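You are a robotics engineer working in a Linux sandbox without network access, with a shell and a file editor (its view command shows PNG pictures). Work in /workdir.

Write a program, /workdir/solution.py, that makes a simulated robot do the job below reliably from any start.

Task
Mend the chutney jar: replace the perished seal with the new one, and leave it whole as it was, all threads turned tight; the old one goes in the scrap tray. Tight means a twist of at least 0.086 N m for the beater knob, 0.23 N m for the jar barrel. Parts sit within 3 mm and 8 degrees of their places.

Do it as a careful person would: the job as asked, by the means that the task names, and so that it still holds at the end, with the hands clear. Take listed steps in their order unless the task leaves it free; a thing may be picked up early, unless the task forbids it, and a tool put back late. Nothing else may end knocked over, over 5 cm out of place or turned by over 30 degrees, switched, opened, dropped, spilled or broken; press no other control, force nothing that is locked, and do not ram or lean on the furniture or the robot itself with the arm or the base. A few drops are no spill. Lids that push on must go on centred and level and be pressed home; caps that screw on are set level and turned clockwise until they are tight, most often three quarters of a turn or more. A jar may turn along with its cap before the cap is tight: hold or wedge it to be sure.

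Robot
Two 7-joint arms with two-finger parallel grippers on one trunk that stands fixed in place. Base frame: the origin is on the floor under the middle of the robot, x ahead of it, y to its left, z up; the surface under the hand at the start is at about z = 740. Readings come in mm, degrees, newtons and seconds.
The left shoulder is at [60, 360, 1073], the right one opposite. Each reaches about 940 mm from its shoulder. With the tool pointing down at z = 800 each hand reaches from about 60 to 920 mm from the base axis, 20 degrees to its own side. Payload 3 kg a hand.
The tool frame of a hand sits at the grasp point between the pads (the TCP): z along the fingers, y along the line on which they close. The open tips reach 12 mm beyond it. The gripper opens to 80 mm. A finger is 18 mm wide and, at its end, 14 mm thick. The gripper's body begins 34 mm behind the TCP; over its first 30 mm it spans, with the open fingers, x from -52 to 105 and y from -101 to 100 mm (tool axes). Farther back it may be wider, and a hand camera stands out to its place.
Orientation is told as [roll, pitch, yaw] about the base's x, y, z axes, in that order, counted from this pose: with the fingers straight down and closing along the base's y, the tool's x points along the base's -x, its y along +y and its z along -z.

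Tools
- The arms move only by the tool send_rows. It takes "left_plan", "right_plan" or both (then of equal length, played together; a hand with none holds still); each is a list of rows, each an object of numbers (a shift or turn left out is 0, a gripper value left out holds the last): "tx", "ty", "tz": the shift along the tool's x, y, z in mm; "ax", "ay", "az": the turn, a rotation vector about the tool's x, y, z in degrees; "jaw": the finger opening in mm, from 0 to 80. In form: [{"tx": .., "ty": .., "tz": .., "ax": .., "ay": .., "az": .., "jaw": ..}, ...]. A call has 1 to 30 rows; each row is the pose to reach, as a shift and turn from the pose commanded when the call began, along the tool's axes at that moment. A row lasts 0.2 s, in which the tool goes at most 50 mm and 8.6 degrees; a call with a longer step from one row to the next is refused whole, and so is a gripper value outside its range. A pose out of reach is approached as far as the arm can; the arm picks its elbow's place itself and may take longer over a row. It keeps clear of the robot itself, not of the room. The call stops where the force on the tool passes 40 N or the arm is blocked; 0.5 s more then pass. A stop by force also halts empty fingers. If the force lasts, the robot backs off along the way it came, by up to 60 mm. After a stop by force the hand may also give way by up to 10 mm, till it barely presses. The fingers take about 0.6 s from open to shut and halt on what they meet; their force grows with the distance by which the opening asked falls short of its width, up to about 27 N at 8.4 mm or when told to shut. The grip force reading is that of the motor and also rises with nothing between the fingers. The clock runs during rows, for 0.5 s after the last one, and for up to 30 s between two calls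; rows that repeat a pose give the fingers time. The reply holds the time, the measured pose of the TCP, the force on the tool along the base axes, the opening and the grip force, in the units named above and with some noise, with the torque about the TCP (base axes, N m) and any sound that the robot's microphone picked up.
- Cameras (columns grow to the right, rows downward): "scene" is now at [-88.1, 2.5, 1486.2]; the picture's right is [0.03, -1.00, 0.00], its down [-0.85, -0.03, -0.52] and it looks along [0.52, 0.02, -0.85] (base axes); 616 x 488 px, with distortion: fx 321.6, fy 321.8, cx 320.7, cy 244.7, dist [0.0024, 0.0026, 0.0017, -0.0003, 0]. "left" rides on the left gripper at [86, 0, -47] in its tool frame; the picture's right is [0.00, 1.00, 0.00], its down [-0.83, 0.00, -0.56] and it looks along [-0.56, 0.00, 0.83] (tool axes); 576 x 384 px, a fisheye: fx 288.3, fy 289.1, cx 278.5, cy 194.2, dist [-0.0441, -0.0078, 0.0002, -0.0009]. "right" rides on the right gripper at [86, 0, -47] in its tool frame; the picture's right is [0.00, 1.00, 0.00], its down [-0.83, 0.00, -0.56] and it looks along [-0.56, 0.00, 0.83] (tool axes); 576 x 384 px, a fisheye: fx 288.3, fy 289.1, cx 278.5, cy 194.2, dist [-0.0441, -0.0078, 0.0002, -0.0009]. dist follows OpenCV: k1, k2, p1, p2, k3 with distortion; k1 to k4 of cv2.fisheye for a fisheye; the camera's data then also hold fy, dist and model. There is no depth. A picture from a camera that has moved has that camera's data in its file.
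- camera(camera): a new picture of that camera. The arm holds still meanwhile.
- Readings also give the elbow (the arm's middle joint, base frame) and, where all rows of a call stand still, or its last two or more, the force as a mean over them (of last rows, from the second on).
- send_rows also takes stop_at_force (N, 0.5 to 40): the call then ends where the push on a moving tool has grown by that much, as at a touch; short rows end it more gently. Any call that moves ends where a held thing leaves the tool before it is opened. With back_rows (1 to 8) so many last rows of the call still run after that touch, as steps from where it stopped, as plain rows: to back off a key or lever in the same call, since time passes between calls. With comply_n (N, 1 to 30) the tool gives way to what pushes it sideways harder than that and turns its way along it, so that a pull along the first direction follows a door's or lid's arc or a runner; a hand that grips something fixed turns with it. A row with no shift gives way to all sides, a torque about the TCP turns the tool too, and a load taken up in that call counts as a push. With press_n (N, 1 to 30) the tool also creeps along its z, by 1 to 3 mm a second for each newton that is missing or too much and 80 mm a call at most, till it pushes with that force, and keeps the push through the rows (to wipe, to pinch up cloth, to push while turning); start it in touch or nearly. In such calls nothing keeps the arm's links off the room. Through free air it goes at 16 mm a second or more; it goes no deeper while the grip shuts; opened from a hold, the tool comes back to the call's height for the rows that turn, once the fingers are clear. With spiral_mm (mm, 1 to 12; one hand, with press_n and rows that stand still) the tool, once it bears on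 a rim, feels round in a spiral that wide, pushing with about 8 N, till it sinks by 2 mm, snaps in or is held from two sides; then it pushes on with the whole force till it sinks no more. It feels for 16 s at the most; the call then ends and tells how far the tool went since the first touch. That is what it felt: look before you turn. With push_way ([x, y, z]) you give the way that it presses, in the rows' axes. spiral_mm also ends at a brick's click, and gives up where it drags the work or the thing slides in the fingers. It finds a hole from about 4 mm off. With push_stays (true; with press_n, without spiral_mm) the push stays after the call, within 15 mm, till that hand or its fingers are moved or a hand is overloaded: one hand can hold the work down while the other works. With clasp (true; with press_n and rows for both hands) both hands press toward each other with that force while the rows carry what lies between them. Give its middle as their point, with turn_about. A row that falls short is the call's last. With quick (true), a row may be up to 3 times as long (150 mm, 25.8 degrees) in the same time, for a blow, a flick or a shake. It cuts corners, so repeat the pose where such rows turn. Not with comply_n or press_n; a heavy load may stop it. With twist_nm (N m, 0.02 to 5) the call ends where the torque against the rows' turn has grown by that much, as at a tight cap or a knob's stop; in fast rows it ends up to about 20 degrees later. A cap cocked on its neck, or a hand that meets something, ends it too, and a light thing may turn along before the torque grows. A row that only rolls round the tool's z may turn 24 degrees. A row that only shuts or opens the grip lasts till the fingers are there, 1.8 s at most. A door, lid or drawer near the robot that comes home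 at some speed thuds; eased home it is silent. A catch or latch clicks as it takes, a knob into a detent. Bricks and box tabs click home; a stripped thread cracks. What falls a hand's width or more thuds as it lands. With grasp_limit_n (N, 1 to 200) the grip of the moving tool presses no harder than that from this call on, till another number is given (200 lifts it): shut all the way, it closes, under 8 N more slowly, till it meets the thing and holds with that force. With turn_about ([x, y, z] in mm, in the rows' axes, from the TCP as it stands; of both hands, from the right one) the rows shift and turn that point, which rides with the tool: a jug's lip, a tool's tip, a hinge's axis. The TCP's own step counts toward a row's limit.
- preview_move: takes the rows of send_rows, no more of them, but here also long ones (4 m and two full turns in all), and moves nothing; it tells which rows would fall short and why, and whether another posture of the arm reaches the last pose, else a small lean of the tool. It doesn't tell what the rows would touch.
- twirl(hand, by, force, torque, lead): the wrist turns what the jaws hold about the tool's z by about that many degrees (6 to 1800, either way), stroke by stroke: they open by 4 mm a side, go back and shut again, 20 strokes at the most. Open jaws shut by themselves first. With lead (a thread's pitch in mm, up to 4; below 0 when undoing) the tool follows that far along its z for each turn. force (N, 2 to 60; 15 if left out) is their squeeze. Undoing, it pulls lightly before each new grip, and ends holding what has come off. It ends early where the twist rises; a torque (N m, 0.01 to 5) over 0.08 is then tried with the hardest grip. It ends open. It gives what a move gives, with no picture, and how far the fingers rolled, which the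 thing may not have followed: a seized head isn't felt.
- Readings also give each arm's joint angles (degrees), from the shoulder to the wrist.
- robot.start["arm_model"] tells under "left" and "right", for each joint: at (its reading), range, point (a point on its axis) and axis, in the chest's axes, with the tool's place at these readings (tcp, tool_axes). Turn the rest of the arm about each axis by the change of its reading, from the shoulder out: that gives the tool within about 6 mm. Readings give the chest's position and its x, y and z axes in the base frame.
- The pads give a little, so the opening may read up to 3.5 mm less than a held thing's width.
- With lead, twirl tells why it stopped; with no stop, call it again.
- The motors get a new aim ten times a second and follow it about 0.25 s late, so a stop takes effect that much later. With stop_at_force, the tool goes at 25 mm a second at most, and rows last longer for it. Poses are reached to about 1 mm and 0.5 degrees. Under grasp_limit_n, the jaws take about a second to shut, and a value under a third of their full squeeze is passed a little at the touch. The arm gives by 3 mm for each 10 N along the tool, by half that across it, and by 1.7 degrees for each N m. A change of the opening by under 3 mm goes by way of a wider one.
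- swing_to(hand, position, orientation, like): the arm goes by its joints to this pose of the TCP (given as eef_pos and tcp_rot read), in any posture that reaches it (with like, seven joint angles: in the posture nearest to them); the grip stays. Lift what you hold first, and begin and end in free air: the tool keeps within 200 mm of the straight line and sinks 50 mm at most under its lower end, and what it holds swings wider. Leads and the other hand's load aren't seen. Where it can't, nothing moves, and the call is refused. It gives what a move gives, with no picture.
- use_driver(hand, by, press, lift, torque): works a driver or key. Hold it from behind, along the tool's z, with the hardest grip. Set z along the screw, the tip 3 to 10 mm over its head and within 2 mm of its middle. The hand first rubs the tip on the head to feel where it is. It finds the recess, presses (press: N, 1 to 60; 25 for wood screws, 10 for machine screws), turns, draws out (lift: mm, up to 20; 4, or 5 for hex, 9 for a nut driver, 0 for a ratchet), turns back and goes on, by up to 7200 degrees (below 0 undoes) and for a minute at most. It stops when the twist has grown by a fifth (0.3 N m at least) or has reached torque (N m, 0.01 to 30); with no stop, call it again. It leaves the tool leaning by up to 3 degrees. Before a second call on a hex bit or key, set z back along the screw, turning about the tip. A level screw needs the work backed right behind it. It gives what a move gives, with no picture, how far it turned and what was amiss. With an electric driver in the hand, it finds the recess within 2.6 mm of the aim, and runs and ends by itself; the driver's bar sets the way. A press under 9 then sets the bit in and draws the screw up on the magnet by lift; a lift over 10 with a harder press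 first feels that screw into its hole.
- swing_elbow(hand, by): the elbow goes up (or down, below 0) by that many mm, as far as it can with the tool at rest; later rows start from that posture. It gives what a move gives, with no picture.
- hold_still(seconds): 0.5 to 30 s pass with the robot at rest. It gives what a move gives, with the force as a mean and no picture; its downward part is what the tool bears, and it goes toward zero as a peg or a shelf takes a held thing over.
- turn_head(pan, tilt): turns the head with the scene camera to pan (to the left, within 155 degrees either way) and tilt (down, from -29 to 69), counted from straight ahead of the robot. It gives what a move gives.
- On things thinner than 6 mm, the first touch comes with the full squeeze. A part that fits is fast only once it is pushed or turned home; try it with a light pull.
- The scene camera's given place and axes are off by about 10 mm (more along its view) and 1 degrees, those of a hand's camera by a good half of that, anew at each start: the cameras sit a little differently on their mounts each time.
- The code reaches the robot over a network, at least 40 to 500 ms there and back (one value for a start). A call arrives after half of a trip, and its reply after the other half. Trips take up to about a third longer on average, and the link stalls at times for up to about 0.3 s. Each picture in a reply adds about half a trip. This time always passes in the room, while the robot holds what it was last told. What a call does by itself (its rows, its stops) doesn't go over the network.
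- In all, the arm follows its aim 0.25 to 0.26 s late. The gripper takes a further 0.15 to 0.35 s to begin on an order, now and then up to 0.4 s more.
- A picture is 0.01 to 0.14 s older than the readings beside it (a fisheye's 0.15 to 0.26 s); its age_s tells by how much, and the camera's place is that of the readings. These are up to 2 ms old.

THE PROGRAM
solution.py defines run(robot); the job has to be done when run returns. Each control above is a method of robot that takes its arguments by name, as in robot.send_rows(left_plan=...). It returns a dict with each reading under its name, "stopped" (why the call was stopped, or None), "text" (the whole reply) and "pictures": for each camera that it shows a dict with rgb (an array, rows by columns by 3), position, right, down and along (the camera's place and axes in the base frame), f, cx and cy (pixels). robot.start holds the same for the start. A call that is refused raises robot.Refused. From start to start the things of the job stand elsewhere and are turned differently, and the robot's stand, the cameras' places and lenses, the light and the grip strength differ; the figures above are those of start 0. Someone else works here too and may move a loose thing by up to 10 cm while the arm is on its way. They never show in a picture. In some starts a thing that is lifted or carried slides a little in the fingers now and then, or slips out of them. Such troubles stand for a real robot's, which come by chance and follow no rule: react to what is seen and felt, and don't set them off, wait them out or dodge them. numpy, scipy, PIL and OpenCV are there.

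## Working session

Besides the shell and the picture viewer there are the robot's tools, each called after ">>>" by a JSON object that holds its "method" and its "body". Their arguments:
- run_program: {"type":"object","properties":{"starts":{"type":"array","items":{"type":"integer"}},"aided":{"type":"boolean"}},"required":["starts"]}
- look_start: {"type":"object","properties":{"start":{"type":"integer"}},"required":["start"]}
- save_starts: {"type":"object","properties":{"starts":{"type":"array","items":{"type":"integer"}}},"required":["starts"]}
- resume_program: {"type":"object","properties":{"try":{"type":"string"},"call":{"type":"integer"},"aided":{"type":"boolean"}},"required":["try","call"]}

Start 0 reads:
t: 0.0
left_eef_pos: [623.1, 175.2, 1074.4]
left_tcp_rot: [0.0, 0.0, 0.0]
left_ft_force: [-0.2, -0.5, -0.1]
left_wrist_torque: [-0.02, -0.04, 0.01]
left_gripper_width: 80.1
left_gripper_force: 0.1
left_joint angles: [14.4, 7.5, 3.9, 108.5, -0.6, 64.0, 18.5]
left_elbow: [178.5, 322.9, 1374.9]
right_eef_pos: [589.7, -291.3, 1114.0]
right_tcp_rot: [0.0, 0.0, 0.0]
right_ft_force: [0.2, 0.4, 0.6]
right_wrist_torque: [0.02, 0.01, 0.02]
right_gripper_width: 80.1
right_gripper_force: 0.1
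right_joint angles: [4.1, -4.0, 3.2, 116.8, 0.2, 67.2, 7.2]
right_elbow: [119.9, -350.3, 1392.8]
chest position: [-0.2, -0.1, 1073.2]
chest axes: [[1.0, 0.0, 0.0], [0.0, 1.0, 0.0], [0.0, 0.0, 1.0]]
head pan, tilt: [1.9, 58.7]
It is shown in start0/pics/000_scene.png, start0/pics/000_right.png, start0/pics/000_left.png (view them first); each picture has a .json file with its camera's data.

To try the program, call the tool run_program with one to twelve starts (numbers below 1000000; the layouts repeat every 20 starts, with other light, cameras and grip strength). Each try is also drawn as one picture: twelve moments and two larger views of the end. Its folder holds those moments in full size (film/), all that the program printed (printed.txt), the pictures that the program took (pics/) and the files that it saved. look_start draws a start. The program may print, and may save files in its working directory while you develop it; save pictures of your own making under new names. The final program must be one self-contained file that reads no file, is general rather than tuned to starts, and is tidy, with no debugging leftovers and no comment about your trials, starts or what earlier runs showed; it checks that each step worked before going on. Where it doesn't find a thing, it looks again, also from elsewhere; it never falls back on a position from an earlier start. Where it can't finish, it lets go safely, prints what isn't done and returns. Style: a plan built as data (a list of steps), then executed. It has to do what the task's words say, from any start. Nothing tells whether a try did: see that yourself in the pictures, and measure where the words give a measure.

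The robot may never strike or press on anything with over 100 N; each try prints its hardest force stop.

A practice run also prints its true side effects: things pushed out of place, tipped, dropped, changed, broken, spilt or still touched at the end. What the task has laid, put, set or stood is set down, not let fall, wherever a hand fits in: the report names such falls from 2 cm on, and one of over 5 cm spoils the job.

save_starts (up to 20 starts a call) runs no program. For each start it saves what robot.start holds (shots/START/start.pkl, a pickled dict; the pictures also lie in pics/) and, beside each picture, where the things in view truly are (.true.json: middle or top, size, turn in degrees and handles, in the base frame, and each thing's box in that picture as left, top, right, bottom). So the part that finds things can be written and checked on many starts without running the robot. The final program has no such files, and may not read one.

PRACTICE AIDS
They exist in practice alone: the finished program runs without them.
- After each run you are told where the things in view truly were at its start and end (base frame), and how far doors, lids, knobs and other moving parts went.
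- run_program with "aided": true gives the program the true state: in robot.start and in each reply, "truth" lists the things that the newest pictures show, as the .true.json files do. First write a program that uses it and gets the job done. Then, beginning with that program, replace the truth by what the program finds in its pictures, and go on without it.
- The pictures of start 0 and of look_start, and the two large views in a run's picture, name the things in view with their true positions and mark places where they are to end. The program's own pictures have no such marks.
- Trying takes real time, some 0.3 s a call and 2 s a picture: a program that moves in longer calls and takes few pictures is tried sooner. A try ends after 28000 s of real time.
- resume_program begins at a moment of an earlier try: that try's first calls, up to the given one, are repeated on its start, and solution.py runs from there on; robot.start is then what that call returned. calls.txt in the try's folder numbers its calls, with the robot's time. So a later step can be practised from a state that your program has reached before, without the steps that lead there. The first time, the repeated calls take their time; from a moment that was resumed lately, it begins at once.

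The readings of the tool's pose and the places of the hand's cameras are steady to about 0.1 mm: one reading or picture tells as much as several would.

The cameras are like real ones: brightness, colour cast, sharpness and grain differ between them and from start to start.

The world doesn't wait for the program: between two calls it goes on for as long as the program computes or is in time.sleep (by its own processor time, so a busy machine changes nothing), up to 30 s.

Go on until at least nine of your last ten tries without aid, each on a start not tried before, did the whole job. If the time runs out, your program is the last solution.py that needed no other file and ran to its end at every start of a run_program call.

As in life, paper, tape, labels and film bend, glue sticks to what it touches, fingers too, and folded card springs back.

```bash
cd /workdir; ls -laR . | head -50; cat start0/pics/*.json; nproc; free -g; python3 -V; pip list 2>/dev/null
```

```text
.:
total 16
drwxr-xr-x  4 agent agent 4096 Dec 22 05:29 .
drwxr-xr-x 22 root  root  4096 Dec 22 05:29 ..
drwxr-xr-x  2 agent agent 4096 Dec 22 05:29 pics
drwxr-xr-x  3 agent agent 4096 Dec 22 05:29 start0

./pics:
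total 8
drwxr-xr-x 2 agent agent 4096 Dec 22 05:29 .
drwxr-xr-x 4 agent agent 4096 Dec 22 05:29 ..

./start0:
total 12
drwxr-xr-x 3 agent agent 4096 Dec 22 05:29 .
drwxr-xr-x 4 agent agent 4096 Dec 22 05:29 ..
drwxr-xr-x 2 agent agent 4096 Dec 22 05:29 pics

./start0/pics:
total 888
drwxr-xr-x 2 agent agent   4096 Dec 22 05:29 .
drwxr-xr-x 3 agent agent   4096 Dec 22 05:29 ..
-rw-r--r-- 1 agent agent    273 Jan  1  1970 000_left.json
-rw-r--r-- 1 agent agent 273242 Jan  1  1970 000_left.png
-rw-r--r-- 1 agent agent    273 Jan  1  1970 000_right.json
-rw-r--r-- 1 agent agent 255245 Jan  1  1970 000_right.png
-rw-r--r-- 1 agent agent    272 Jan  1  1970 000_scene.json
-rw-r--r-- 1 agent agent 354129 Jan  1  1970 000_scene.png
{"position": [537.3, 175.0, 1121.5], "right": [0.0014, 1.0, -0.0005], "down": [0.8264, -0.0008, 0.5632], "along": [0.5632, -0.0012, -0.8264], "f": 288.3, "cx": 278.5, "cy": 194.2, "fy": 289.1, "dist": [-0.0441, -0.0078, 0.0002, -0.0009], "model": "fisheye", "age_s": 0.229}{"position": [504.1, -292.0, 1161.4], "right": [0.0012, 1.0, -0.0007], "down": [0.8266, -0.0006, 0.5629], "along": [0.5629, -0.0013, -0.8266], "f": 288.3, "cx": 278.5, "cy": 194.2, "fy": 289.1, "dist": [-0.0441, -0.0078, 0.0002, -0.0009], "model": "fisheye", "age_s": 0.22}{"position": [-88.1, 2.5, 1486.2], "right": [0.0331, -0.9995, 0.0], "down": [-0.8538, -0.0283, -0.5198], "along": [0.5196, 0.0172, -0.8543], "f": 321.6, "cx": 320.7, "cy": 244.7, "fy": 321.8, "dist": [0.0024, 0.0026, 0.0017, -0.0003, 0], "model": "radial", "age_s": 0.042}2
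               total        used        free      shared  buff/cache   available
Mem:               3           0           3           0           0           3
Swap:              0           0           0
Python 3.13.15
```

View /workdir/start0/pics/000_scene.png

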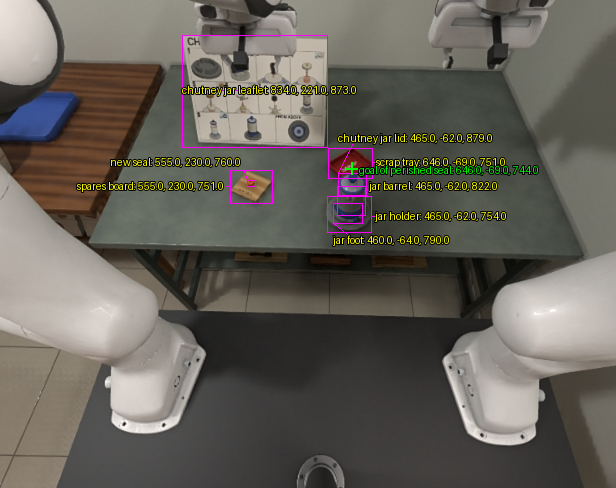

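View /workdir/start0/pics/000_right.png

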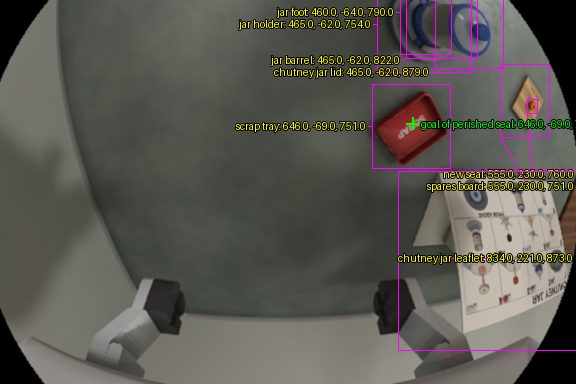

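View /workdir/start0/pics/000_left.png

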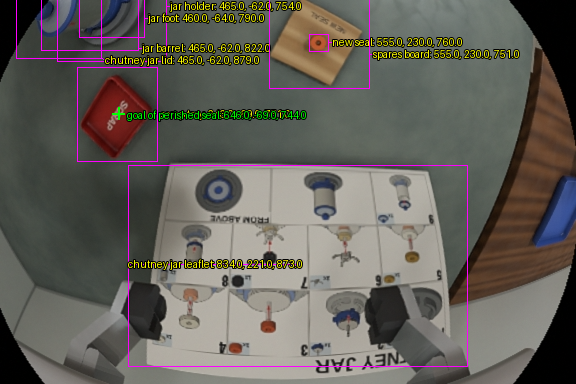

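>>> {"method": "save_starts", "body": {"starts": [0,1,2,3,4,5,6,7,8,9,10,11,12,13,14,15,16,17,18,19]}}

```text
shots/0: start.pkl, pics/000_scene.true.json, pics/000_right.true.json, pics/000_left.true.json
shots/1: start.pkl, pics/000_scene.true.json, pics/000_right.true.json, pics/000_left.true.json
shots/2: start.pkl, pics/000_scene.true.json, pics/000_right.true.json, pics/000_left.true.json
shots/3: start.pkl, pics/000_scene.true.json, pics/000_right.true.json, pics/000_left.true.json
shots/4: start.pkl, pics/000_scene.true.json, pics/000_right.true.json, pics/000_left.true.json
shots/5: start.pkl, pics/000_scene.true.json, pics/000_right.true.json, pics/000_left.true.json
shots/6: start.pkl, pics/000_scene.true.json, pics/000_right.true.json, pics/000_left.true.json
shots/7: start.pkl, pics/000_scene.true.json, pics/000_right.true.json, pics/000_left.true.json
shots/8: start.pkl, pics/000_scene.true.json, pics/000_right.true.json, pics/000_left.true.json
shots/9: start.pkl, pics/000_scene.true.json, pics/000_right.true.json, pics/000_left.true.json
shots/10: start.pkl, pics/000_scene.true.json, pics/000_right.true.json, pics/000_left.true.json
shots/11: start.pkl, pics/000_scene.true.json, pics/000_right.true.json, pics/000_left.true.json
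shots/12: start.pkl, pics/000_scene.true.json, pics/000_right.true.json, pics/000_left.true.json
shots/13: start.pkl, pics/000_scene.true.json, pics/000_right.true.json, pics/000_left.true.json
shots/14: start.pkl, pics/000_scene.true.json, pics/000_right.true.json, pics/000_left.true.json
shots/15: start.pkl, pics/000_scene.true.json, pics/000_right.true.json, pics/000_left.true.json
shots/16: start.pkl, pics/000_scene.true.json, pics/000_right.true.json, pics/000_left.true.json
shots/17: start.pkl, pics/000_scene.true.json, pics/000_right.true.json, pics/000_left.true.json
shots/18: start.pkl, pics/000_scene.true.json, pics/000_right.true.json, pics/000_left.true.json
shots/19: start.pkl, pics/000_scene.true.json, pics/000_right.true.json, pics/000_left.true.json
```

```bash
cd /workdir; ls -R shots/0; cat shots/0/pics/000_scene.true.json; echo; python3 -c "
import pickle
d=pickle.load(open('shots/0/start.pkl','rb'))
for k,v in d.items():
    if k=='pictures':
        for c,p in v.items(): print(c,{a:(b if a!='rgb' else b.shape) for a,b in p.items()})
    else: print(k,repr(v))
"
python3 -c "
import numpy,scipy,cv2,PIL
print(numpy.__version__,scipy.__version__,cv2.__version__,PIL.__version__)"
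```

```text
shots/0:
pics
start.pkl

shots/0/pics:
000_left.json
000_left.png
000_left.true.json
000_right.json
000_right.png
000_right.true.json
000_scene.json
000_scene.png
000_scene.true.json
{"time_s": 0.0, "things": [{"name": "jar holder", "centre": [465.0, -62.0, 754.0], "size": [128.0, 128.0, 28.0], "yaw": -64.0, "tilt": 0, "foot_top_z": [740.0, 768.0], "box": [327, 196, 371, 232]}, {"name": "jar foot", "centre": [460.0, -64.0, 790.0], "size": [84.0, 80.0, 73.0], "yaw": -64.0, "tilt": 0, "foot_top_z": [754.0, 827.0], "box": [333, 203, 362, 223]}, {"name": "new seal", "centre": [555.0, 230.0, 760.0], "size": [19.0, 20.0, 9.0], "yaw": -116.0, "tilt": 0, "foot_top_z": [756.0, 765.0], "box": [247, 180, 255, 186]}, {"name": "jar barrel", "centre": [465.0, -62.0, 822.0], "size": [68.0, 69.0, 88.0], "yaw": -64.0, "tilt": 0, "foot_top_z": [778.0, 866.0], "box": [337, 186, 365, 215]}, {"name": "chutney jar lid", "centre": [465.0, -62.0, 879.0], "size": [70.0, 70.0, 39.0], "yaw": -64.0, "tilt": 0, "foot_top_z": [859.0, 898.0], "box": [338, 173, 366, 195]}, {"name": "scrap", "top": [646.0, -69.0, 744.0], "size": [104.0, 84.0], "yaw": -49.0}, {"name": "chutney jar leaflet", "centre": [834.0, 221.0, 873.0], "size": [420.0, 193.0, 265.0], "yaw": -91.0, "tilt": 0, "foot_top_z": [740.0, 1005.0], "box": [182, 35, 327, 147]}, {"name": "spares board", "centre": [555.0, 230.0, 751.0], "size": [90.0, 90.0, 22.0], "yaw": -116.0, "tilt": 0, "foot_top_z": [740.0, 762.0], "box": [230, 170, 272, 203]}, {"name": "scrap tray", "centre": [646.0, -69.0, 751.0], "size": [110.0, 90.0, 22.0], "yaw": -49.0, "tilt": 0, "foot_top_z": [740.0, 762.0], "box": [328, 148, 372, 178]}]}
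stopped None
text 't: 0.0\nleft_eef_pos: [623.1, 175.2, 1074.4]\nleft_tcp_rot: [0.0, 0.0, 0.0]\nleft_ft_force: [-0.2, -0.5, -0.1]\nleft_wrist_torque: [-0.02, -0.04, 0.01]\nleft_gripper_width: 80.1\nleft_gripper_force: 0.1\nleft_joint angles: [14.4, 7.5, 3.9, 108.5, -0.6, 64.0, 18.5]\nleft_elbow: [178.5, 322.9, 1374.9]\nright_eef_pos: [589.7, -291.3, 1114.0]\nright_tcp_rot: [0.0, 0.0, 0.0]\nright_ft_force: [0.2, 0.4, 0.6]\nright_wrist_torque: [0.02, 0.01, 0.02]\nright_gripper_width: 80.1\nright_gripper_force: 0.1\nright_joint angles: [4.1, -4.0, 3.2, 116.8, 0.2, 67.2, 7.2]\nright_elbow: [119.9, -350.3, 1392.8]\nchest position: [-0.2, -0.1, 1073.2]\nchest axes: [[1.0, 0.0, 0.0], [0.0, 1.0, 0.0], [0.0, 0.0, 1.0]]\nhead pan, tilt: [1.9, 58.7]'
t 0.0
left_eef_pos [623.1, 175.2, 1074.4]
left_tcp_rot [0.0, 0.0, 0.0]
left_ft_force [-0.2, -0.5, -0.1]
left_wrist_torque [-0.02, -0.04, 0.01]
left_gripper_width 80.1
left_gripper_force 0.1
left_joint angles [14.4, 7.5, 3.9, 108.5, -0.6, 64.0, 18.5]
left_elbow [178.5, 322.9, 1374.9]
right_eef_pos [589.7, -291.3, 1114.0]
right_tcp_rot [0.0, 0.0, 0.0]
right_ft_force [0.2, 0.4, 0.6]
right_wrist_torque [0.02, 0.01, 0.02]
right_gripper_width 80.1
right_gripper_force 0.1
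right_joint angles [4.1, -4.0, 3.2, 116.8, 0.2, 67.2, 7.2]
right_elbow [119.9, -350.3, 1392.8]
chest position [-0.2, -0.1, 1073.2]
chest axes [[1.0, 0.0, 0.0], [0.0, 1.0, 0.0], [0.0, 0.0, 1.0]]
head pan, tilt [1.9, 58.7]
scene {'position': array([ -88.1,    2.5, 1486.2]), 'right': array([ 0.0331, -0.9995,  0.    ]), 'down': array([-0.8538, -0.0283, -0.5198]), 'along': array([ 0.5196,  0.0172, -0.8543]), 'f': 321.6, 'cx': 320.7, 'cy': 244.7, 'fy': 321.8, 'dist': array([ 0.0024,  0.0026,  0.0017, -0.0003,  0.    ]), 'model': 'radial', 'age_s': 0.042, 'rgb': (488, 616, 3)}
right {'position': array([ 504.1, -292. , 1161.4]), 'right': array([ 1.2e-03,  1.0e+00, -7.0e-04]), 'down': array([ 8.266e-01, -6.000e-04,  5.629e-01]), 'along': array([ 0.5629, -0.0013, -0.8266]), 'f': 288.3, 'cx': 278.5, 'cy': 194.2, 'fy': 289.1, 'dist': array([-0.0441, -0.0078,  0.0002, -0.0009]), 'model': 'fisheye', 'age_s': 0.22, 'rgb': (384, 576, 3)}
left {'position': array([ 537.3,  175. , 1121.5]), 'right': array([ 1.4e-03,  1.0e+00, -5.0e-04]), 'down': array([ 8.264e-01, -8.000e-04,  5.632e-01]), 'along': array([ 0.5632, -0.0012, -0.8264]), 'f': 288.3, 'cx': 278.5, 'cy': 194.2, 'fy': 289.1, 'dist': array([-0.0441, -0.0078,  0.0002, -0.0009]), 'model': 'fisheye', 'age_s': 0.229, 'rgb': (384, 576, 3)}
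arm_model {'left': {'at': [14.4, 7.54, 3.94, 108.49, -0.58, 63.99, 18.55], 'range': [[-164.0, 164.0], [-99.0, 99.0], [-164.0, 164.0], [6.0, 174.0], [-164.0, 164.0], [-33.0, 179.0], [-209.0, 119.0]], 'point': [[60.0, 360.0, 0.0], [60.0, 360.0, 0.0], [100.2, 349.7, 313.3], [177.8, 323.9, 302.5], [539.5, 203.4, 208.2], [539.5, 203.4, 208.2], [623.0, 175.4, 101.2]], 'axis': [[0.0, 0.0, -1.0], [0.2486, 0.9686, 0.0], [-0.1272, 0.0326, -0.9913], [0.3139, 0.9494, -0.009], [-0.852, 0.2859, 0.4386], [0.3181, 0.948, 0.0], [0.0001, 0.0, 1.0]], 'slides': [False, False, False, False, False, False, False], 'tcp': [623.0, 175.4, 1.2], 'tool_axes': [[-1.0, 0.0, 0.0001], [0.0, 1.0, 0.0], [-0.0001, 0.0, -1.0]]}, 'right': {'at': [4.12, -3.98, 3.17, 116.78, 0.24, 67.2, 7.18], 'range': [[-164.0, 164.0], [-99.0, 99.0], [-164.0, 164.0], [6.0, 174.0], [-164.0, 164.0], [-33.0, 179.0], [-209.0, 119.0]], 'point': [[60.0, -360.0, 0.0], [60.0, -360.0, 0.0], [38.1, -361.6, 315.2], [119.8, -351.1, 321.0], [502.7, -302.5, 248.1], [502.7, -302.5, 248.1], [590.0, -291.5, 141.1]], 'axis': [[0.0, 0.0, 1.0], [-0.0718, 0.9974, 0.0], [-0.0692, -0.005, 0.9976], [-0.1267, 0.9919, -0.0038], [0.9146, 0.1153, -0.3877], [-0.1251, 0.9921, 0.0], [-0.0001, 0.0, -1.0]], 'slides': [False, False, False, False, False, False, False], 'tcp': [589.9, -291.5, 41.1], 'tool_axes': [[-1.0, -0.0001, 0.0001], [-0.0001, 1.0, 0.0], [-0.0001, 0.0, -1.0]]}}
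2.3.5 1.16.1 4.12.0 12.3.0
```

```bash
cd /workdir; python3 -c "
import json,glob
for s in range(20):
    print('---',s)
    seen={}
    for c in ['scene','left','right']:
        d=json.load(open(f'shots/{s}/pics/000_{c}.true.json'))
        for t in (d if isinstance(d,list) else d.get('things',d)):
            seen.setdefault(t['name'],t)
    for n,t in seen.items(): print(n,{k:v for k,v in t.items() if k not in('name','box')})
" | head -150
```

```text
--- 0
jar holder {'centre': [465.0, -62.0, 754.0], 'size': [128.0, 128.0, 28.0], 'yaw': -64.0, 'tilt': 0, 'foot_top_z': [740.0, 768.0]}
jar foot {'centre': [460.0, -64.0, 790.0], 'size': [84.0, 80.0, 73.0], 'yaw': -64.0, 'tilt': 0, 'foot_top_z': [754.0, 827.0]}
new seal {'centre': [555.0, 230.0, 760.0], 'size': [19.0, 20.0, 9.0], 'yaw': -116.0, 'tilt': 0, 'foot_top_z': [756.0, 765.0]}
jar barrel {'centre': [465.0, -62.0, 822.0], 'size': [68.0, 69.0, 88.0], 'yaw': -64.0, 'tilt': 0, 'foot_top_z': [778.0, 866.0]}
chutney jar lid {'centre': [465.0, -62.0, 879.0], 'size': [70.0, 70.0, 39.0], 'yaw': -64.0, 'tilt': 0, 'foot_top_z': [859.0, 898.0]}
scrap {'top': [646.0, -69.0, 744.0], 'size': [104.0, 84.0], 'yaw': -49.0}
chutney jar leaflet {'centre': [834.0, 221.0, 873.0], 'size': [420.0, 193.0, 265.0], 'yaw': -91.0, 'tilt': 0, 'foot_top_z': [740.0, 1005.0]}
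spares board {'centre': [555.0, 230.0, 751.0], 'size': [90.0, 90.0, 22.0], 'yaw': -116.0, 'tilt': 0, 'foot_top_z': [740.0, 762.0]}
scrap tray {'centre': [646.0, -69.0, 751.0], 'size': [110.0, 90.0, 22.0], 'yaw': -49.0, 'tilt': 0, 'foot_top_z': [740.0, 762.0]}
--- 1
jar holder {'centre': [600.0, 134.0, 754.0], 'size': [128.0, 128.0, 28.0], 'yaw': -50.0, 'tilt': 0, 'foot_top_z': [740.0, 768.0]}
jar foot {'centre': [596.0, 131.0, 790.0], 'size': [84.0, 80.0, 73.0], 'yaw': -50.0, 'tilt': 0, 'foot_top_z': [754.0, 827.0]}
new seal {'centre': [540.0, 417.0, 760.0], 'size': [19.0, 20.0, 9.0], 'yaw': -92.0, 'tilt': 0, 'foot_top_z': [756.0, 765.0]}
jar barrel {'centre': [600.0, 134.0, 822.0], 'size': [68.0, 69.0, 88.0], 'yaw': -50.0, 'tilt': 0, 'foot_top_z': [778.0, 866.0]}
chutney jar lid {'centre': [600.0, 134.0, 879.0], 'size': [70.0, 70.0, 39.0], 'yaw': -50.0, 'tilt': 0, 'foot_top_z': [859.0, 898.0]}
scrap {'top': [579.0, -172.0, 744.0], 'size': [104.0, 84.0], 'yaw': -126.0}
spares board {'centre': [540.0, 417.0, 751.0], 'size': [90.0, 90.0, 22.0], 'yaw': -92.0, 'tilt': 0, 'foot_top_z': [740.0, 762.0]}
scrap tray {'centre': [579.0, -172.0, 751.0], 'size': [110.0, 90.0, 22.0], 'yaw': -126.0, 'tilt': 0, 'foot_top_z': [740.0, 762.0]}
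--- 2
jar holder {'centre': [762.0, -71.0, 754.0], 'size': [128.0, 128.0, 28.0], 'yaw': -35.0, 'tilt': 0, 'foot_top_z': [740.0, 768.0]}
jar foot {'centre': [759.0, -74.0, 790.0], 'size': [84.0, 80.0, 73.0], 'yaw': -35.0, 'tilt': 0, 'foot_top_z': [754.0, 827.0]}
new seal {'centre': [726.0, 234.0, 760.0], 'size': [19.0, 20.0, 9.0], 'yaw': -87.0, 'tilt': 0, 'foot_top_z': [756.0, 765.0]}
jar barrel {'centre': [762.0, -71.0, 822.0], 'size': [68.0, 69.0, 88.0], 'yaw': -35.0, 'tilt': 0, 'foot_top_z': [778.0, 866.0]}
chutney jar lid {'centre': [762.0, -71.0, 879.0], 'size': [70.0, 70.0, 39.0], 'yaw': -35.0, 'tilt': 0, 'foot_top_z': [859.0, 898.0]}
scrap {'top': [719.0, -288.0, 744.0], 'size': [104.0, 84.0], 'yaw': -85.0}
spares board {'centre': [726.0, 234.0, 751.0], 'size': [90.0, 90.0, 22.0], 'yaw': -87.0, 'tilt': 0, 'foot_top_z': [740.0, 762.0]}
scrap tray {'centre': [719.0, -288.0, 751.0], 'size': [110.0, 90.0, 22.0], 'yaw': -85.0, 'tilt': 0, 'foot_top_z': [740.0, 762.0]}
chutney jar leaflet {'centre': [989.0, 145.0, 873.0], 'size': [420.0, 193.0, 265.0], 'yaw': -90.0, 'tilt': 0, 'foot_top_z': [740.0, 1005.0]}
--- 3
jar holder {'centre': [650.0, -94.0, 754.0], 'size': [128.0, 128.0, 28.0], 'yaw': -128.0, 'tilt': 0, 'foot_top_z': [740.0, 768.0]}
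jar foot {'centre': [646.0, -91.0, 790.0], 'size': [84.0, 80.0, 73.0], 'yaw': -128.0, 'tilt': 0, 'foot_top_z': [754.0, 827.0]}
new seal {'centre': [666.0, 204.0, 760.0], 'size': [19.0, 20.0, 9.0], 'yaw': -108.0, 'tilt': 0, 'foot_top_z': [756.0, 765.0]}
jar barrel {'centre': [650.0, -94.0, 822.0], 'size': [68.0, 69.0, 88.0], 'yaw': -128.0, 'tilt': 0, 'foot_top_z': [778.0, 866.0]}
chutney jar lid {'centre': [650.0, -94.0, 879.0], 'size': [70.0, 70.0, 39.0], 'yaw': -128.0, 'tilt': 0, 'foot_top_z': [859.0, 898.0]}
scrap {'top': [678.0, -320.0, 744.0], 'size': [104.0, 84.0], 'yaw': -79.0}
scrap tray {'centre': [678.0, -320.0, 751.0], 'size': [110.0, 90.0, 22.0], 'yaw': -79.0, 'tilt': 0, 'foot_top_z': [740.0, 762.0]}
spares board {'centre': [666.0, 204.0, 751.0], 'size': [90.0, 90.0, 22.0], 'yaw': -108.0, 'tilt': 0, 'foot_top_z': [740.0, 762.0]}
--- 4
jar holder {'centre': [726.0, -49.0, 754.0], 'size': [128.0, 128.0, 28.0], 'yaw': -56.0, 'tilt': 0, 'foot_top_z': [740.0, 768.0]}
jar foot {'centre': [722.0, -51.0, 790.0], 'size': [84.0, 80.0, 73.0], 'yaw': -56.0, 'tilt': 0, 'foot_top_z': [754.0, 827.0]}
new seal {'centre': [711.0, 297.0, 760.0], 'size': [19.0, 20.0, 9.0], 'yaw': -91.0, 'tilt': 0, 'foot_top_z': [756.0, 765.0]}
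jar barrel {'centre': [726.0, -49.0, 822.0], 'size': [68.0, 69.0, 88.0], 'yaw': -56.0, 'tilt': 0, 'foot_top_z': [778.0, 866.0]}
chutney jar lid {'centre': [726.0, -49.0, 879.0], 'size': [70.0, 70.0, 39.0], 'yaw': -56.0, 'tilt': 0, 'foot_top_z': [859.0, 898.0]}
scrap {'top': [721.0, -269.0, 744.0], 'size': [104.0, 84.0], 'yaw': -118.0}
spares board {'centre': [711.0, 297.0, 751.0], 'size': [90.0, 90.0, 22.0], 'yaw': -91.0, 'tilt': 0, 'foot_top_z': [740.0, 762.0]}
scrap tray {'centre': [721.0, -269.0, 751.0], 'size': [110.0, 90.0, 22.0], 'yaw': -118.0, 'tilt': 0, 'foot_top_z': [740.0, 762.0]}
--- 5
jar holder {'centre': [641.0, -42.0, 754.0], 'size': [128.0, 128.0, 28.0], 'yaw': -89.0, 'tilt': 0, 'foot_top_z': [740.0, 768.0]}
jar foot {'centre': [636.0, -42.0, 790.0], 'size': [84.0, 80.0, 73.0], 'yaw': -89.0, 'tilt': 0, 'foot_top_z': [754.0, 827.0]}
new seal {'centre': [638.0, 229.0, 760.0], 'size': [19.0, 20.0, 9.0], 'yaw': -114.0, 'tilt': 0, 'foot_top_z': [756.0, 765.0]}
jar barrel {'centre': [641.0, -42.0, 822.0], 'size': [68.0, 69.0, 88.0], 'yaw': -89.0, 'tilt': 0, 'foot_top_z': [778.0, 866.0]}
chutney jar lid {'centre': [641.0, -42.0, 879.0], 'size': [70.0, 70.0, 39.0], 'yaw': -89.0, 'tilt': 0, 'foot_top_z': [859.0, 898.0]}
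scrap {'top': [648.0, -307.0, 744.0], 'size': [104.0, 84.0], 'yaw': -87.0}
chutney jar leaflet {'centre': [840.0, 234.0, 873.0], 'size': [420.0, 193.0, 265.0], 'yaw': -85.0, 'tilt': 0, 'foot_top_z': [740.0, 1005.0]}
spares board {'centre': [638.0, 229.0, 751.0], 'size': [90.0, 90.0, 22.0], 'yaw': -114.0, 'tilt': 0, 'foot_top_z': [740.0, 762.0]}
scrap tray {'centre': [648.0, -307.0, 751.0], 'size': [110.0, 90.0, 22.0], 'yaw': -87.0, 'tilt': 0, 'foot_top_z': [740.0, 762.0]}
--- 6
jar holder {'centre': [645.0, -47.0, 754.0], 'size': [128.0, 128.0, 28.0], 'yaw': -149.0, 'tilt': 0, 'foot_top_z': [740.0, 768.0]}
jar foot {'centre': [642.0, -42.0, 790.0], 'size': [84.0, 80.0, 73.0], 'yaw': -149.0, 'tilt': 0, 'foot_top_z': [754.0, 827.0]}
new seal {'centre': [710.0, 250.0, 760.0], 'size': [19.0, 20.0, 9.0], 'yaw': -80.0, 'tilt': 0, 'foot_top_z': [756.0, 765.0]}
jar barrel {'centre': [645.0, -47.0, 822.0], 'size': [68.0, 69.0, 88.0], 'yaw': -149.0, 'tilt': 0, 'foot_top_z': [778.0, 866.0]}
chutney jar lid {'centre': [645.0, -47.0, 879.0], 'size': [70.0, 70.0, 39.0], 'yaw': -149.0, 'tilt': 0, 'foot_top_z': [859.0, 898.0]}
scrap {'top': [753.0, -302.0, 744.0], 'size': [104.0, 84.0], 'yaw': -84.0}
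spares board {'centre': [710.0, 250.0, 751.0], 'size': [90.0, 90.0, 22.0], 'yaw': -80.0, 'tilt': 0, 'foot_top_z': [740.0, 762.0]}
scrap tray {'centre': [753.0, -302.0, 751.0], 'size': [110.0, 90.0, 22.0], 'yaw': -84.0, 'tilt': 0, 'foot_top_z': [740.0, 762.0]}
--- 7
jar holder {'centre': [701.0, 121.0, 754.0], 'size': [128.0, 128.0, 28.0], 'yaw': -123.0, 'tilt': 0, 'foot_top_z': [740.0, 768.0]}
jar foot {'centre': [697.0, 124.0, 790.0], 'size': [84.0, 80.0, 73.0], 'yaw': -123.0, 'tilt': 0, 'foot_top_z': [754.0, 827.0]}
new seal {'centre': [716.0, 377.0, 760.0], 'size': [19.0, 20.0, 9.0], 'yaw': -82.0, 'tilt': 0, 'foot_top_z': [756.0, 765.0]}
jar barrel {'centre': [701.0, 121.0, 822.0], 'size': [68.0, 69.0, 88.0], 'yaw': -123.0, 'tilt': 0, 'foot_top_z': [778.0, 866.0]}
chutney jar lid {'centre': [701.0, 121.0, 879.0], 'size': [70.0, 70.0, 39.0], 'yaw': -123.0, 'tilt': 0, 'foot_top_z': [859.0, 898.0]}
scrap {'top': [677.0, -134.0, 744.0], 'size': [104.0, 84.0], 'yaw': -71.0}
scrap tray {'centre': [677.0, -134.0, 751.0], 'size': [110.0, 90.0, 22.0], 'yaw': -71.0, 'tilt': 0, 'foot_top_z': [740.0, 762.0]}
spares board {'centre': [716.0, 377.0, 751.0], 'size': [90.0, 90.0, 22.0], 'yaw': -82.0, 'tilt': 0, 'foot_top_z': [740.0, 762.0]}
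--- 8
jar holder {'centre': [550.0, 73.0, 754.0], 'size': [128.0, 128.0, 28.0], 'yaw': -109.0, 'tilt': 0, 'foot_top_z': [740.0, 768.0]}
jar foot {'centre': [545.0, 74.0, 790.0], 'size': [84.0, 80.0, 73.0], 'yaw': -109.0, 'tilt': 0, 'foot_top_z': [754.0, 827.0]}
new seal {'centre': [570.0, 257.0, 760.0], 'size': [19.0, 20.0, 9.0], 'yaw': -104.0, 'tilt': 0, 'foot_top_z': [756.0, 765.0]}
jar barrel {'centre': [550.0, 73.0, 822.0], 'size': [68.0, 69.0, 88.0], 'yaw': -109.0, 'tilt': 0, 'foot_top_z': [778.0, 866.0]}
chutney jar lid {'centre': [550.0, 73.0, 879.0], 'size': [70.0, 70.0, 39.0], 'yaw': -109.0, 'tilt': 0, 'foot_top_z': [859.0, 898.0]}
scrap {'top': [608.0, -317.0, 744.0], 'size': [104.0, 84.0], 'yaw': -72.0}
spares board {'centre': [570.0, 257.0, 751.0], 'size': [90.0, 90.0, 22.0], 'yaw': -104.0, 'tilt': 0, 'foot_top_z': [740.0, 762.0]}
scrap tray {'centre': [608.0, -317.0, 751.0], 'size': [110.0, 90.0, 22.0], 'yaw': -72.0, 'tilt': 0, 'foot_top_z': [740.0, 762.0]}
chutney jar leaflet {'centre': [779.0, 261.0, 873.0], 'size': [420.0, 193.0, 265.0], 'yaw': -81.0, 'tilt': 0, 'foot_top_z': [740.0, 1005.0]}
--- 9
jar holder {'centre': [607.0, 30.0, 754.0], 'size': [128.0, 128.0, 28.0], 'yaw': -135.0, 'tilt': 0, 'foot_top_z': [740.0, 768.0]}
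jar foot {'centre': [604.0, 33.0, 790.0], 'size': [84.0, 80.0, 73.0], 'yaw': -135.0, 'tilt': 0, 'foot_top_z': [754.0, 827.0]}
new seal {'centre': [627.0, 307.0, 760.0], 'size': [19.0, 20.0, 9.0], 'yaw': -83.0, 'tilt': 0, 'foot_top_z': [756.0, 765.0]}
jar barrel {'centre': [607.0, 30.0, 822.0], 'size': [68.0, 69.0, 88.0], 'yaw': -135.0, 'tilt': 0, 'foot_top_z': [778.0, 866.0]}
chutney jar lid {'centre': [607.0, 30.0, 879.0], 'size': [70.0, 70.0, 39.0], 'yaw': -135.0, 'tilt': 0, 'foot_top_z': [859.0, 898.0]}
scrap {'top': [639.0, -260.0, 744.0], 'size': [104.0, 84.0], 'yaw': -65.0}
spares board {'centre': [627.0, 307.0, 751.0], 'size': [90.0, 90.0, 22.0], 'yaw': -83.0, 'tilt': 0, 'foot_top_z': [740.0, 762.0]}
scrap tray {'centre': [639.0, -260.0, 751.0], 'size': [110.0, 90.0, 22.0], 'yaw': -65.0, 'tilt': 0, 'foot_top_z': [740.0, 762.0]}
chutney jar leaflet {'centre': [868.0, 276.0, 873.0], 'size': [420.0, 193.0, 265.0], 'yaw': -74.0, 'tilt': 0, 'foot_top_z': [740.0, 1005.0]}
--- 10
jar holder {'centre': [612.0, 9.0, 754.0], 'size': [128.0, 128.0, 28.0], 'yaw': -116.0, 'tilt': 0, 'foot_top_z': [740.0, 768.0]}
jar foot {'centre': [608.0, 11.0, 790.0], 'size': [84.0, 80.0, 73.0], 'yaw': -116.0, 'tilt': 0, 'foot_top_z': [754.0, 827.0]}
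new seal {'centre': [634.0, 332.0, 760.0], 'size': [19.0, 20.0, 9.0], 'yaw': -87.0, 'tilt': 0, 'foot_top_z': [756.0, 765.0]}
jar barrel {'centre': [612.0, 9.0, 822.0], 'size': [68.0, 69.0, 88.0], 'yaw': -116.0, 'tilt': 0, 'foot_top_z': [778.0, 866.0]}
chutney jar lid {'centre': [612.0, 9.0, 879.0], 'size': [70.0, 70.0, 39.0], 'yaw': -116.0, 'tilt': 0, 'foot_top_z': [859.0, 898.0]}
scrap {'top': [697.0, -212.0, 744.0], 'size': [104.0, 84.0], 'yaw': -111.0}
spares board {'centre': [634.0, 332.0, 751.0], 'size': [90.0, 90.0, 22.0], 'yaw': -87.0, 'tilt': 0, 'foot_top_z': [740.0, 762.0]}
scrap tray {'centre': [697.0, -212.0, 751.0], 'size': [110.0, 90.0, 22.0], 'yaw': -111.0, 'tilt': 0, 'foot_top_z': [740.0, 762.0]}
--- 11
jar holder {'centre': [662.0, -18.0, 754.0], 'size': [128.0, 128.0, 28.0], 'yaw': -122.0, 'tilt': 0, 'foot_top_z': [740.0, 768.0]}
jar foot {'centre': [658.0, -16.0, 790.0], 'size': [84.0, 80.0, 73.0], 'yaw': -122.0, 'tilt': 0, 'foot_top_z': [754.0, 827.0]}
new seal {'centre': [691.0, 230.0, 760.0], 'size': [19.0, 20.0, 9.0], 'yaw': -74.0, 'tilt': 0, 'foot_top_z': [756.0, 765.0]}
jar barrel {'centre': [662.0, -18.0, 822.0], 'size': [68.0, 69.0, 88.0], 'yaw': -122.0, 'tilt': 0, 'foot_top_z': [778.0, 866.0]}
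chutney jar lid {'centre': [662.0, -18.0, 879.0], 'size': [70.0, 70.0, 39.0], 'yaw': -122.0, 'tilt': 0, 'foot_top_z': [859.0, 898.0]}
scrap {'top': [668.0, -289.0, 744.0], 'size': [104.0, 84.0], 'yaw': -87.0}
spares board {'centre': [691.0, 230.0, 751.0], 'size': [90.0, 90.0, 22.0], 'yaw': -74.0, 'tilt': 0, 'foot_top_z': [740.0, 762.0]}
scrap tray {'centre': [668.0, -289.0, 751.0], 'size': [110.0, 90.0, 22.0], 'yaw': -87.0, 'tilt': 0, 'foot_top_z': [740.0, 762.0]}
chutney jar leaflet {'centre': [926.0, 181.0, 873.0], 'size': [420.0, 193.0, 265.0], 'yaw': -84.0, 'tilt': 0, 'foot_top_z': [740.0, 1005.0]}
--- 12
jar holder {'centre': [621.0, 117.0, 754.0], 'size': [128.0, 128.0, 28.0], 'yaw': -79.0, 'tilt': 0, 'foot_top_z': [740.0, 768.0]}
jar foot {'centre': [616.0, 116.0, 790.0], 'size': [84.0, 80.0, 73.0], 'yaw': -79.0, 'tilt': 0, 'foot_top_z': [754.0, 827.0]}
new seal {'centre': [669.0, 302.0, 760.0], 'size': [19.0, 20.0, 9.0], 'yaw': -76.0, 'tilt': 0, 'foot_top_z': [756.0, 765.0]}
jar barrel {'centre': [621.0, 117.0, 822.0], 'size': [68.0, 69.0, 88.0], 'yaw': -79.0, 'tilt': 0, 'foot_top_z': [778.0, 866.0]}
chutney jar lid {'centre': [621.0, 117.0, 879.0], 'size': [70.0, 70.0, 39.0], 'yaw': -79.0, 'tilt': 0, 'foot_top_z': [859.0, 898.0]}
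scrap {'top': [629.0, -68.0, 744.0], 'size': [104.0, 84.0], 'yaw': -163.0}
spares board {'centre': [669.0, 302.0, 751.0], 'size': [90.0, 90.0, 22.0], 'yaw': -76.0, 'tilt': 0, 'foot_top_z': [740.0, 762.0]}
scrap tray {'centre': [629.0, -68.0, 751.0], 'size': [110.0, 90.0, 22.0], 'yaw': -163.0, 'tilt': 0, 'foot_top_z': [740.0, 762.0]}
--- 13
jar holder {'centre': [412.0, 97.0, 754.0], 'size': [128.0, 128.0, 28.0], 'yaw': -132.0, 'tilt': 0, 'foot_top_z': [740.0, 768.0]}
jar foot {'centre': [408.0, 100.0, 790.0], 'size': [84.0, 80.0, 73.0], 'yaw': -132.0, 'tilt': 0, 'foot_top_z': [754.0, 827.0]}
new seal {'centre': [523.0, 405.0, 760.0], 'size': [19.0, 20.0, 9.0], 'yaw': -103.0, 'tilt': 0, 'foot_top_z': [756.0, 765.0]}
jar barrel {'centre': [412.0, 97.0, 822.0], 'size': [68.0, 69.0, 88.0], 'yaw': -132.0, 'tilt': 0, 'foot_top_z': [778.0, 866.0]}
chutney jar lid {'centre': [412.0, 97.0, 879.0], 'size': [70.0, 70.0, 39.0], 'yaw': -132.0, 'tilt': 0, 'foot_top_z': [859.0, 898.0]}
scrap {'top': [566.0, -132.0, 744.0], 'size': [104.0, 84.0], 'yaw': -92.0}
spares board {'centre': [523.0, 405.0, 751.0], 'size': [90.0, 90.0, 22.0], 'yaw': -103.0, 'tilt': 0, 'foot_top_z': [740.0, 762.0]}
chutney jar leaflet {'centre': [794.0, 309.0, 873.0], 'size': [420.0, 193.0, 265.0], 'yaw': -95.0, 'tilt': 0, 'foot_top_z': [740.0, 1005.0]}
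scrap tray {'centre': [566.0, -132.0, 751.0], 'size': [110.0, 90.0, 22.0], 'yaw': -92.0, 'tilt': 0, 'foot_top_z': [740.0, 762.0]}
--- 14
jar holder {'centre': [566.0, -35.0, 754.0], 'size': [128.0, 128.0, 28.0], 'yaw': -105.0, 'tilt': 0, 'foot_top_z': [740.0, 768.0]}
jar foot {'centre': [561.0, -34.0, 790.0], 'size': [84.0, 80.0, 73.0], 'yaw': -105.0, 'tilt': 0, 'foot_top_z': [754.0, 827.0]}
new seal {'centre': [559.0, 240.0, 760.0], 'size': [19.0, 20.0, 9.0], 'yaw': -105.0, 'tilt': 0, 'foot_top_z': [756.0, 765.0]}
jar barrel {'centre': [566.0, -35.0, 822.0], 'size': [68.0, 69.0, 88.0], 'yaw': -105.0, 'tilt': 0, 'foot_top_z': [778.0, 866.0]}
chutney jar lid {'centre': [566.0, -35.0, 879.0], 'size': [70.0, 70.0, 39.0], 'yaw': -105.0, 'tilt': 0, 'foot_top_z': [859.0, 898.0]}
scrap {'top': [505.0, -314.0, 744.0], 'size': [104.0, 84.0], 'yaw': -65.0}
scrap tray {'centre': [505.0, -314.0, 751.0], 'size': [110.0, 90.0, 22.0], 'yaw': -65.0, 'tilt': 0, 'foot_top_z': [740.0, 762.0]}
chutney jar leaflet {'centre': [781.0, 213.0, 873.0], 'size': [420.0, 193.0, 265.0], 'yaw': -83.0, 'tilt': 0, 'foot_top_z': [740.0, 1005.0]}
spares board {'centre': [559.0, 240.0, 751.0], 'size': [90.0, 90.0, 22.0], 'yaw': -105.0, 'tilt': 0, 'foot_top_z': [740.0, 762.0]}
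--- 15
jar holder {'centre': [473.0, -5.0, 754.0], 'size': [128.0, 128.0, 28.0], 'yaw': -150.0, 'tilt': 0, 'foot_top_z': [740.0, 768.0]}
jar foot {'centre': [471.0, -1.0, 790.0], 'size': [84.0, 80.0, 73.0], 'yaw': -150.0, 'tilt': 0, 'foot_top_z': [754.0, 827.0]}
new seal {'centre': [605.0, 246.0, 760.0], 'size': [19.0, 20.0, 9.0], 'yaw': -111.0, 'tilt': 0, 'foot_top_z': [756.0, 765.0]}
jar barrel {'centre': [473.0, -5.0, 822.0], 'size': [68.0, 69.0, 88.0], 'yaw': -150.0, 'tilt': 0, 'foot_top_z': [778.0, 866.0]}
chutney jar lid {'centre': [473.0, -5.0, 879.0], 'size': [70.0, 70.0, 39.0], 'yaw': -150.0, 'tilt': 0, 'foot_top_z': [859.0, 898.0]}
scrap {'top': [592.0, -271.0, 744.0], 'size': [104.0, 84.0], 'yaw': -81.0}
```

```bash
cd /workdir; mkdir -p tmp; python3 -c "
import cv2,numpy as np
for k in range(4):
    ims=[cv2.imread(f'shots/{s}/pics/000_scene.png') for s in range(k*6,min(20,k*6+6))]
    ims=[cv2.resize(i,(616,488)) for i in ims]
    while len(ims)<6: ims.append(ims[0]*0)
    cv2.imwrite(f'tmp/scenes{k}.png',np.vstack([np.hstack(ims[:3]),np.hstack(ims[3:])]))
i=cv2.imread('shots/0/pics/000_left.png')
cv2.imwrite('tmp/l.png',cv2.resize(i[150:384,130:470][::-1,::-1],None,fx=4,fy=4,interpolation=cv2.INTER_CUBIC))
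"
```

```text
(no output)
```

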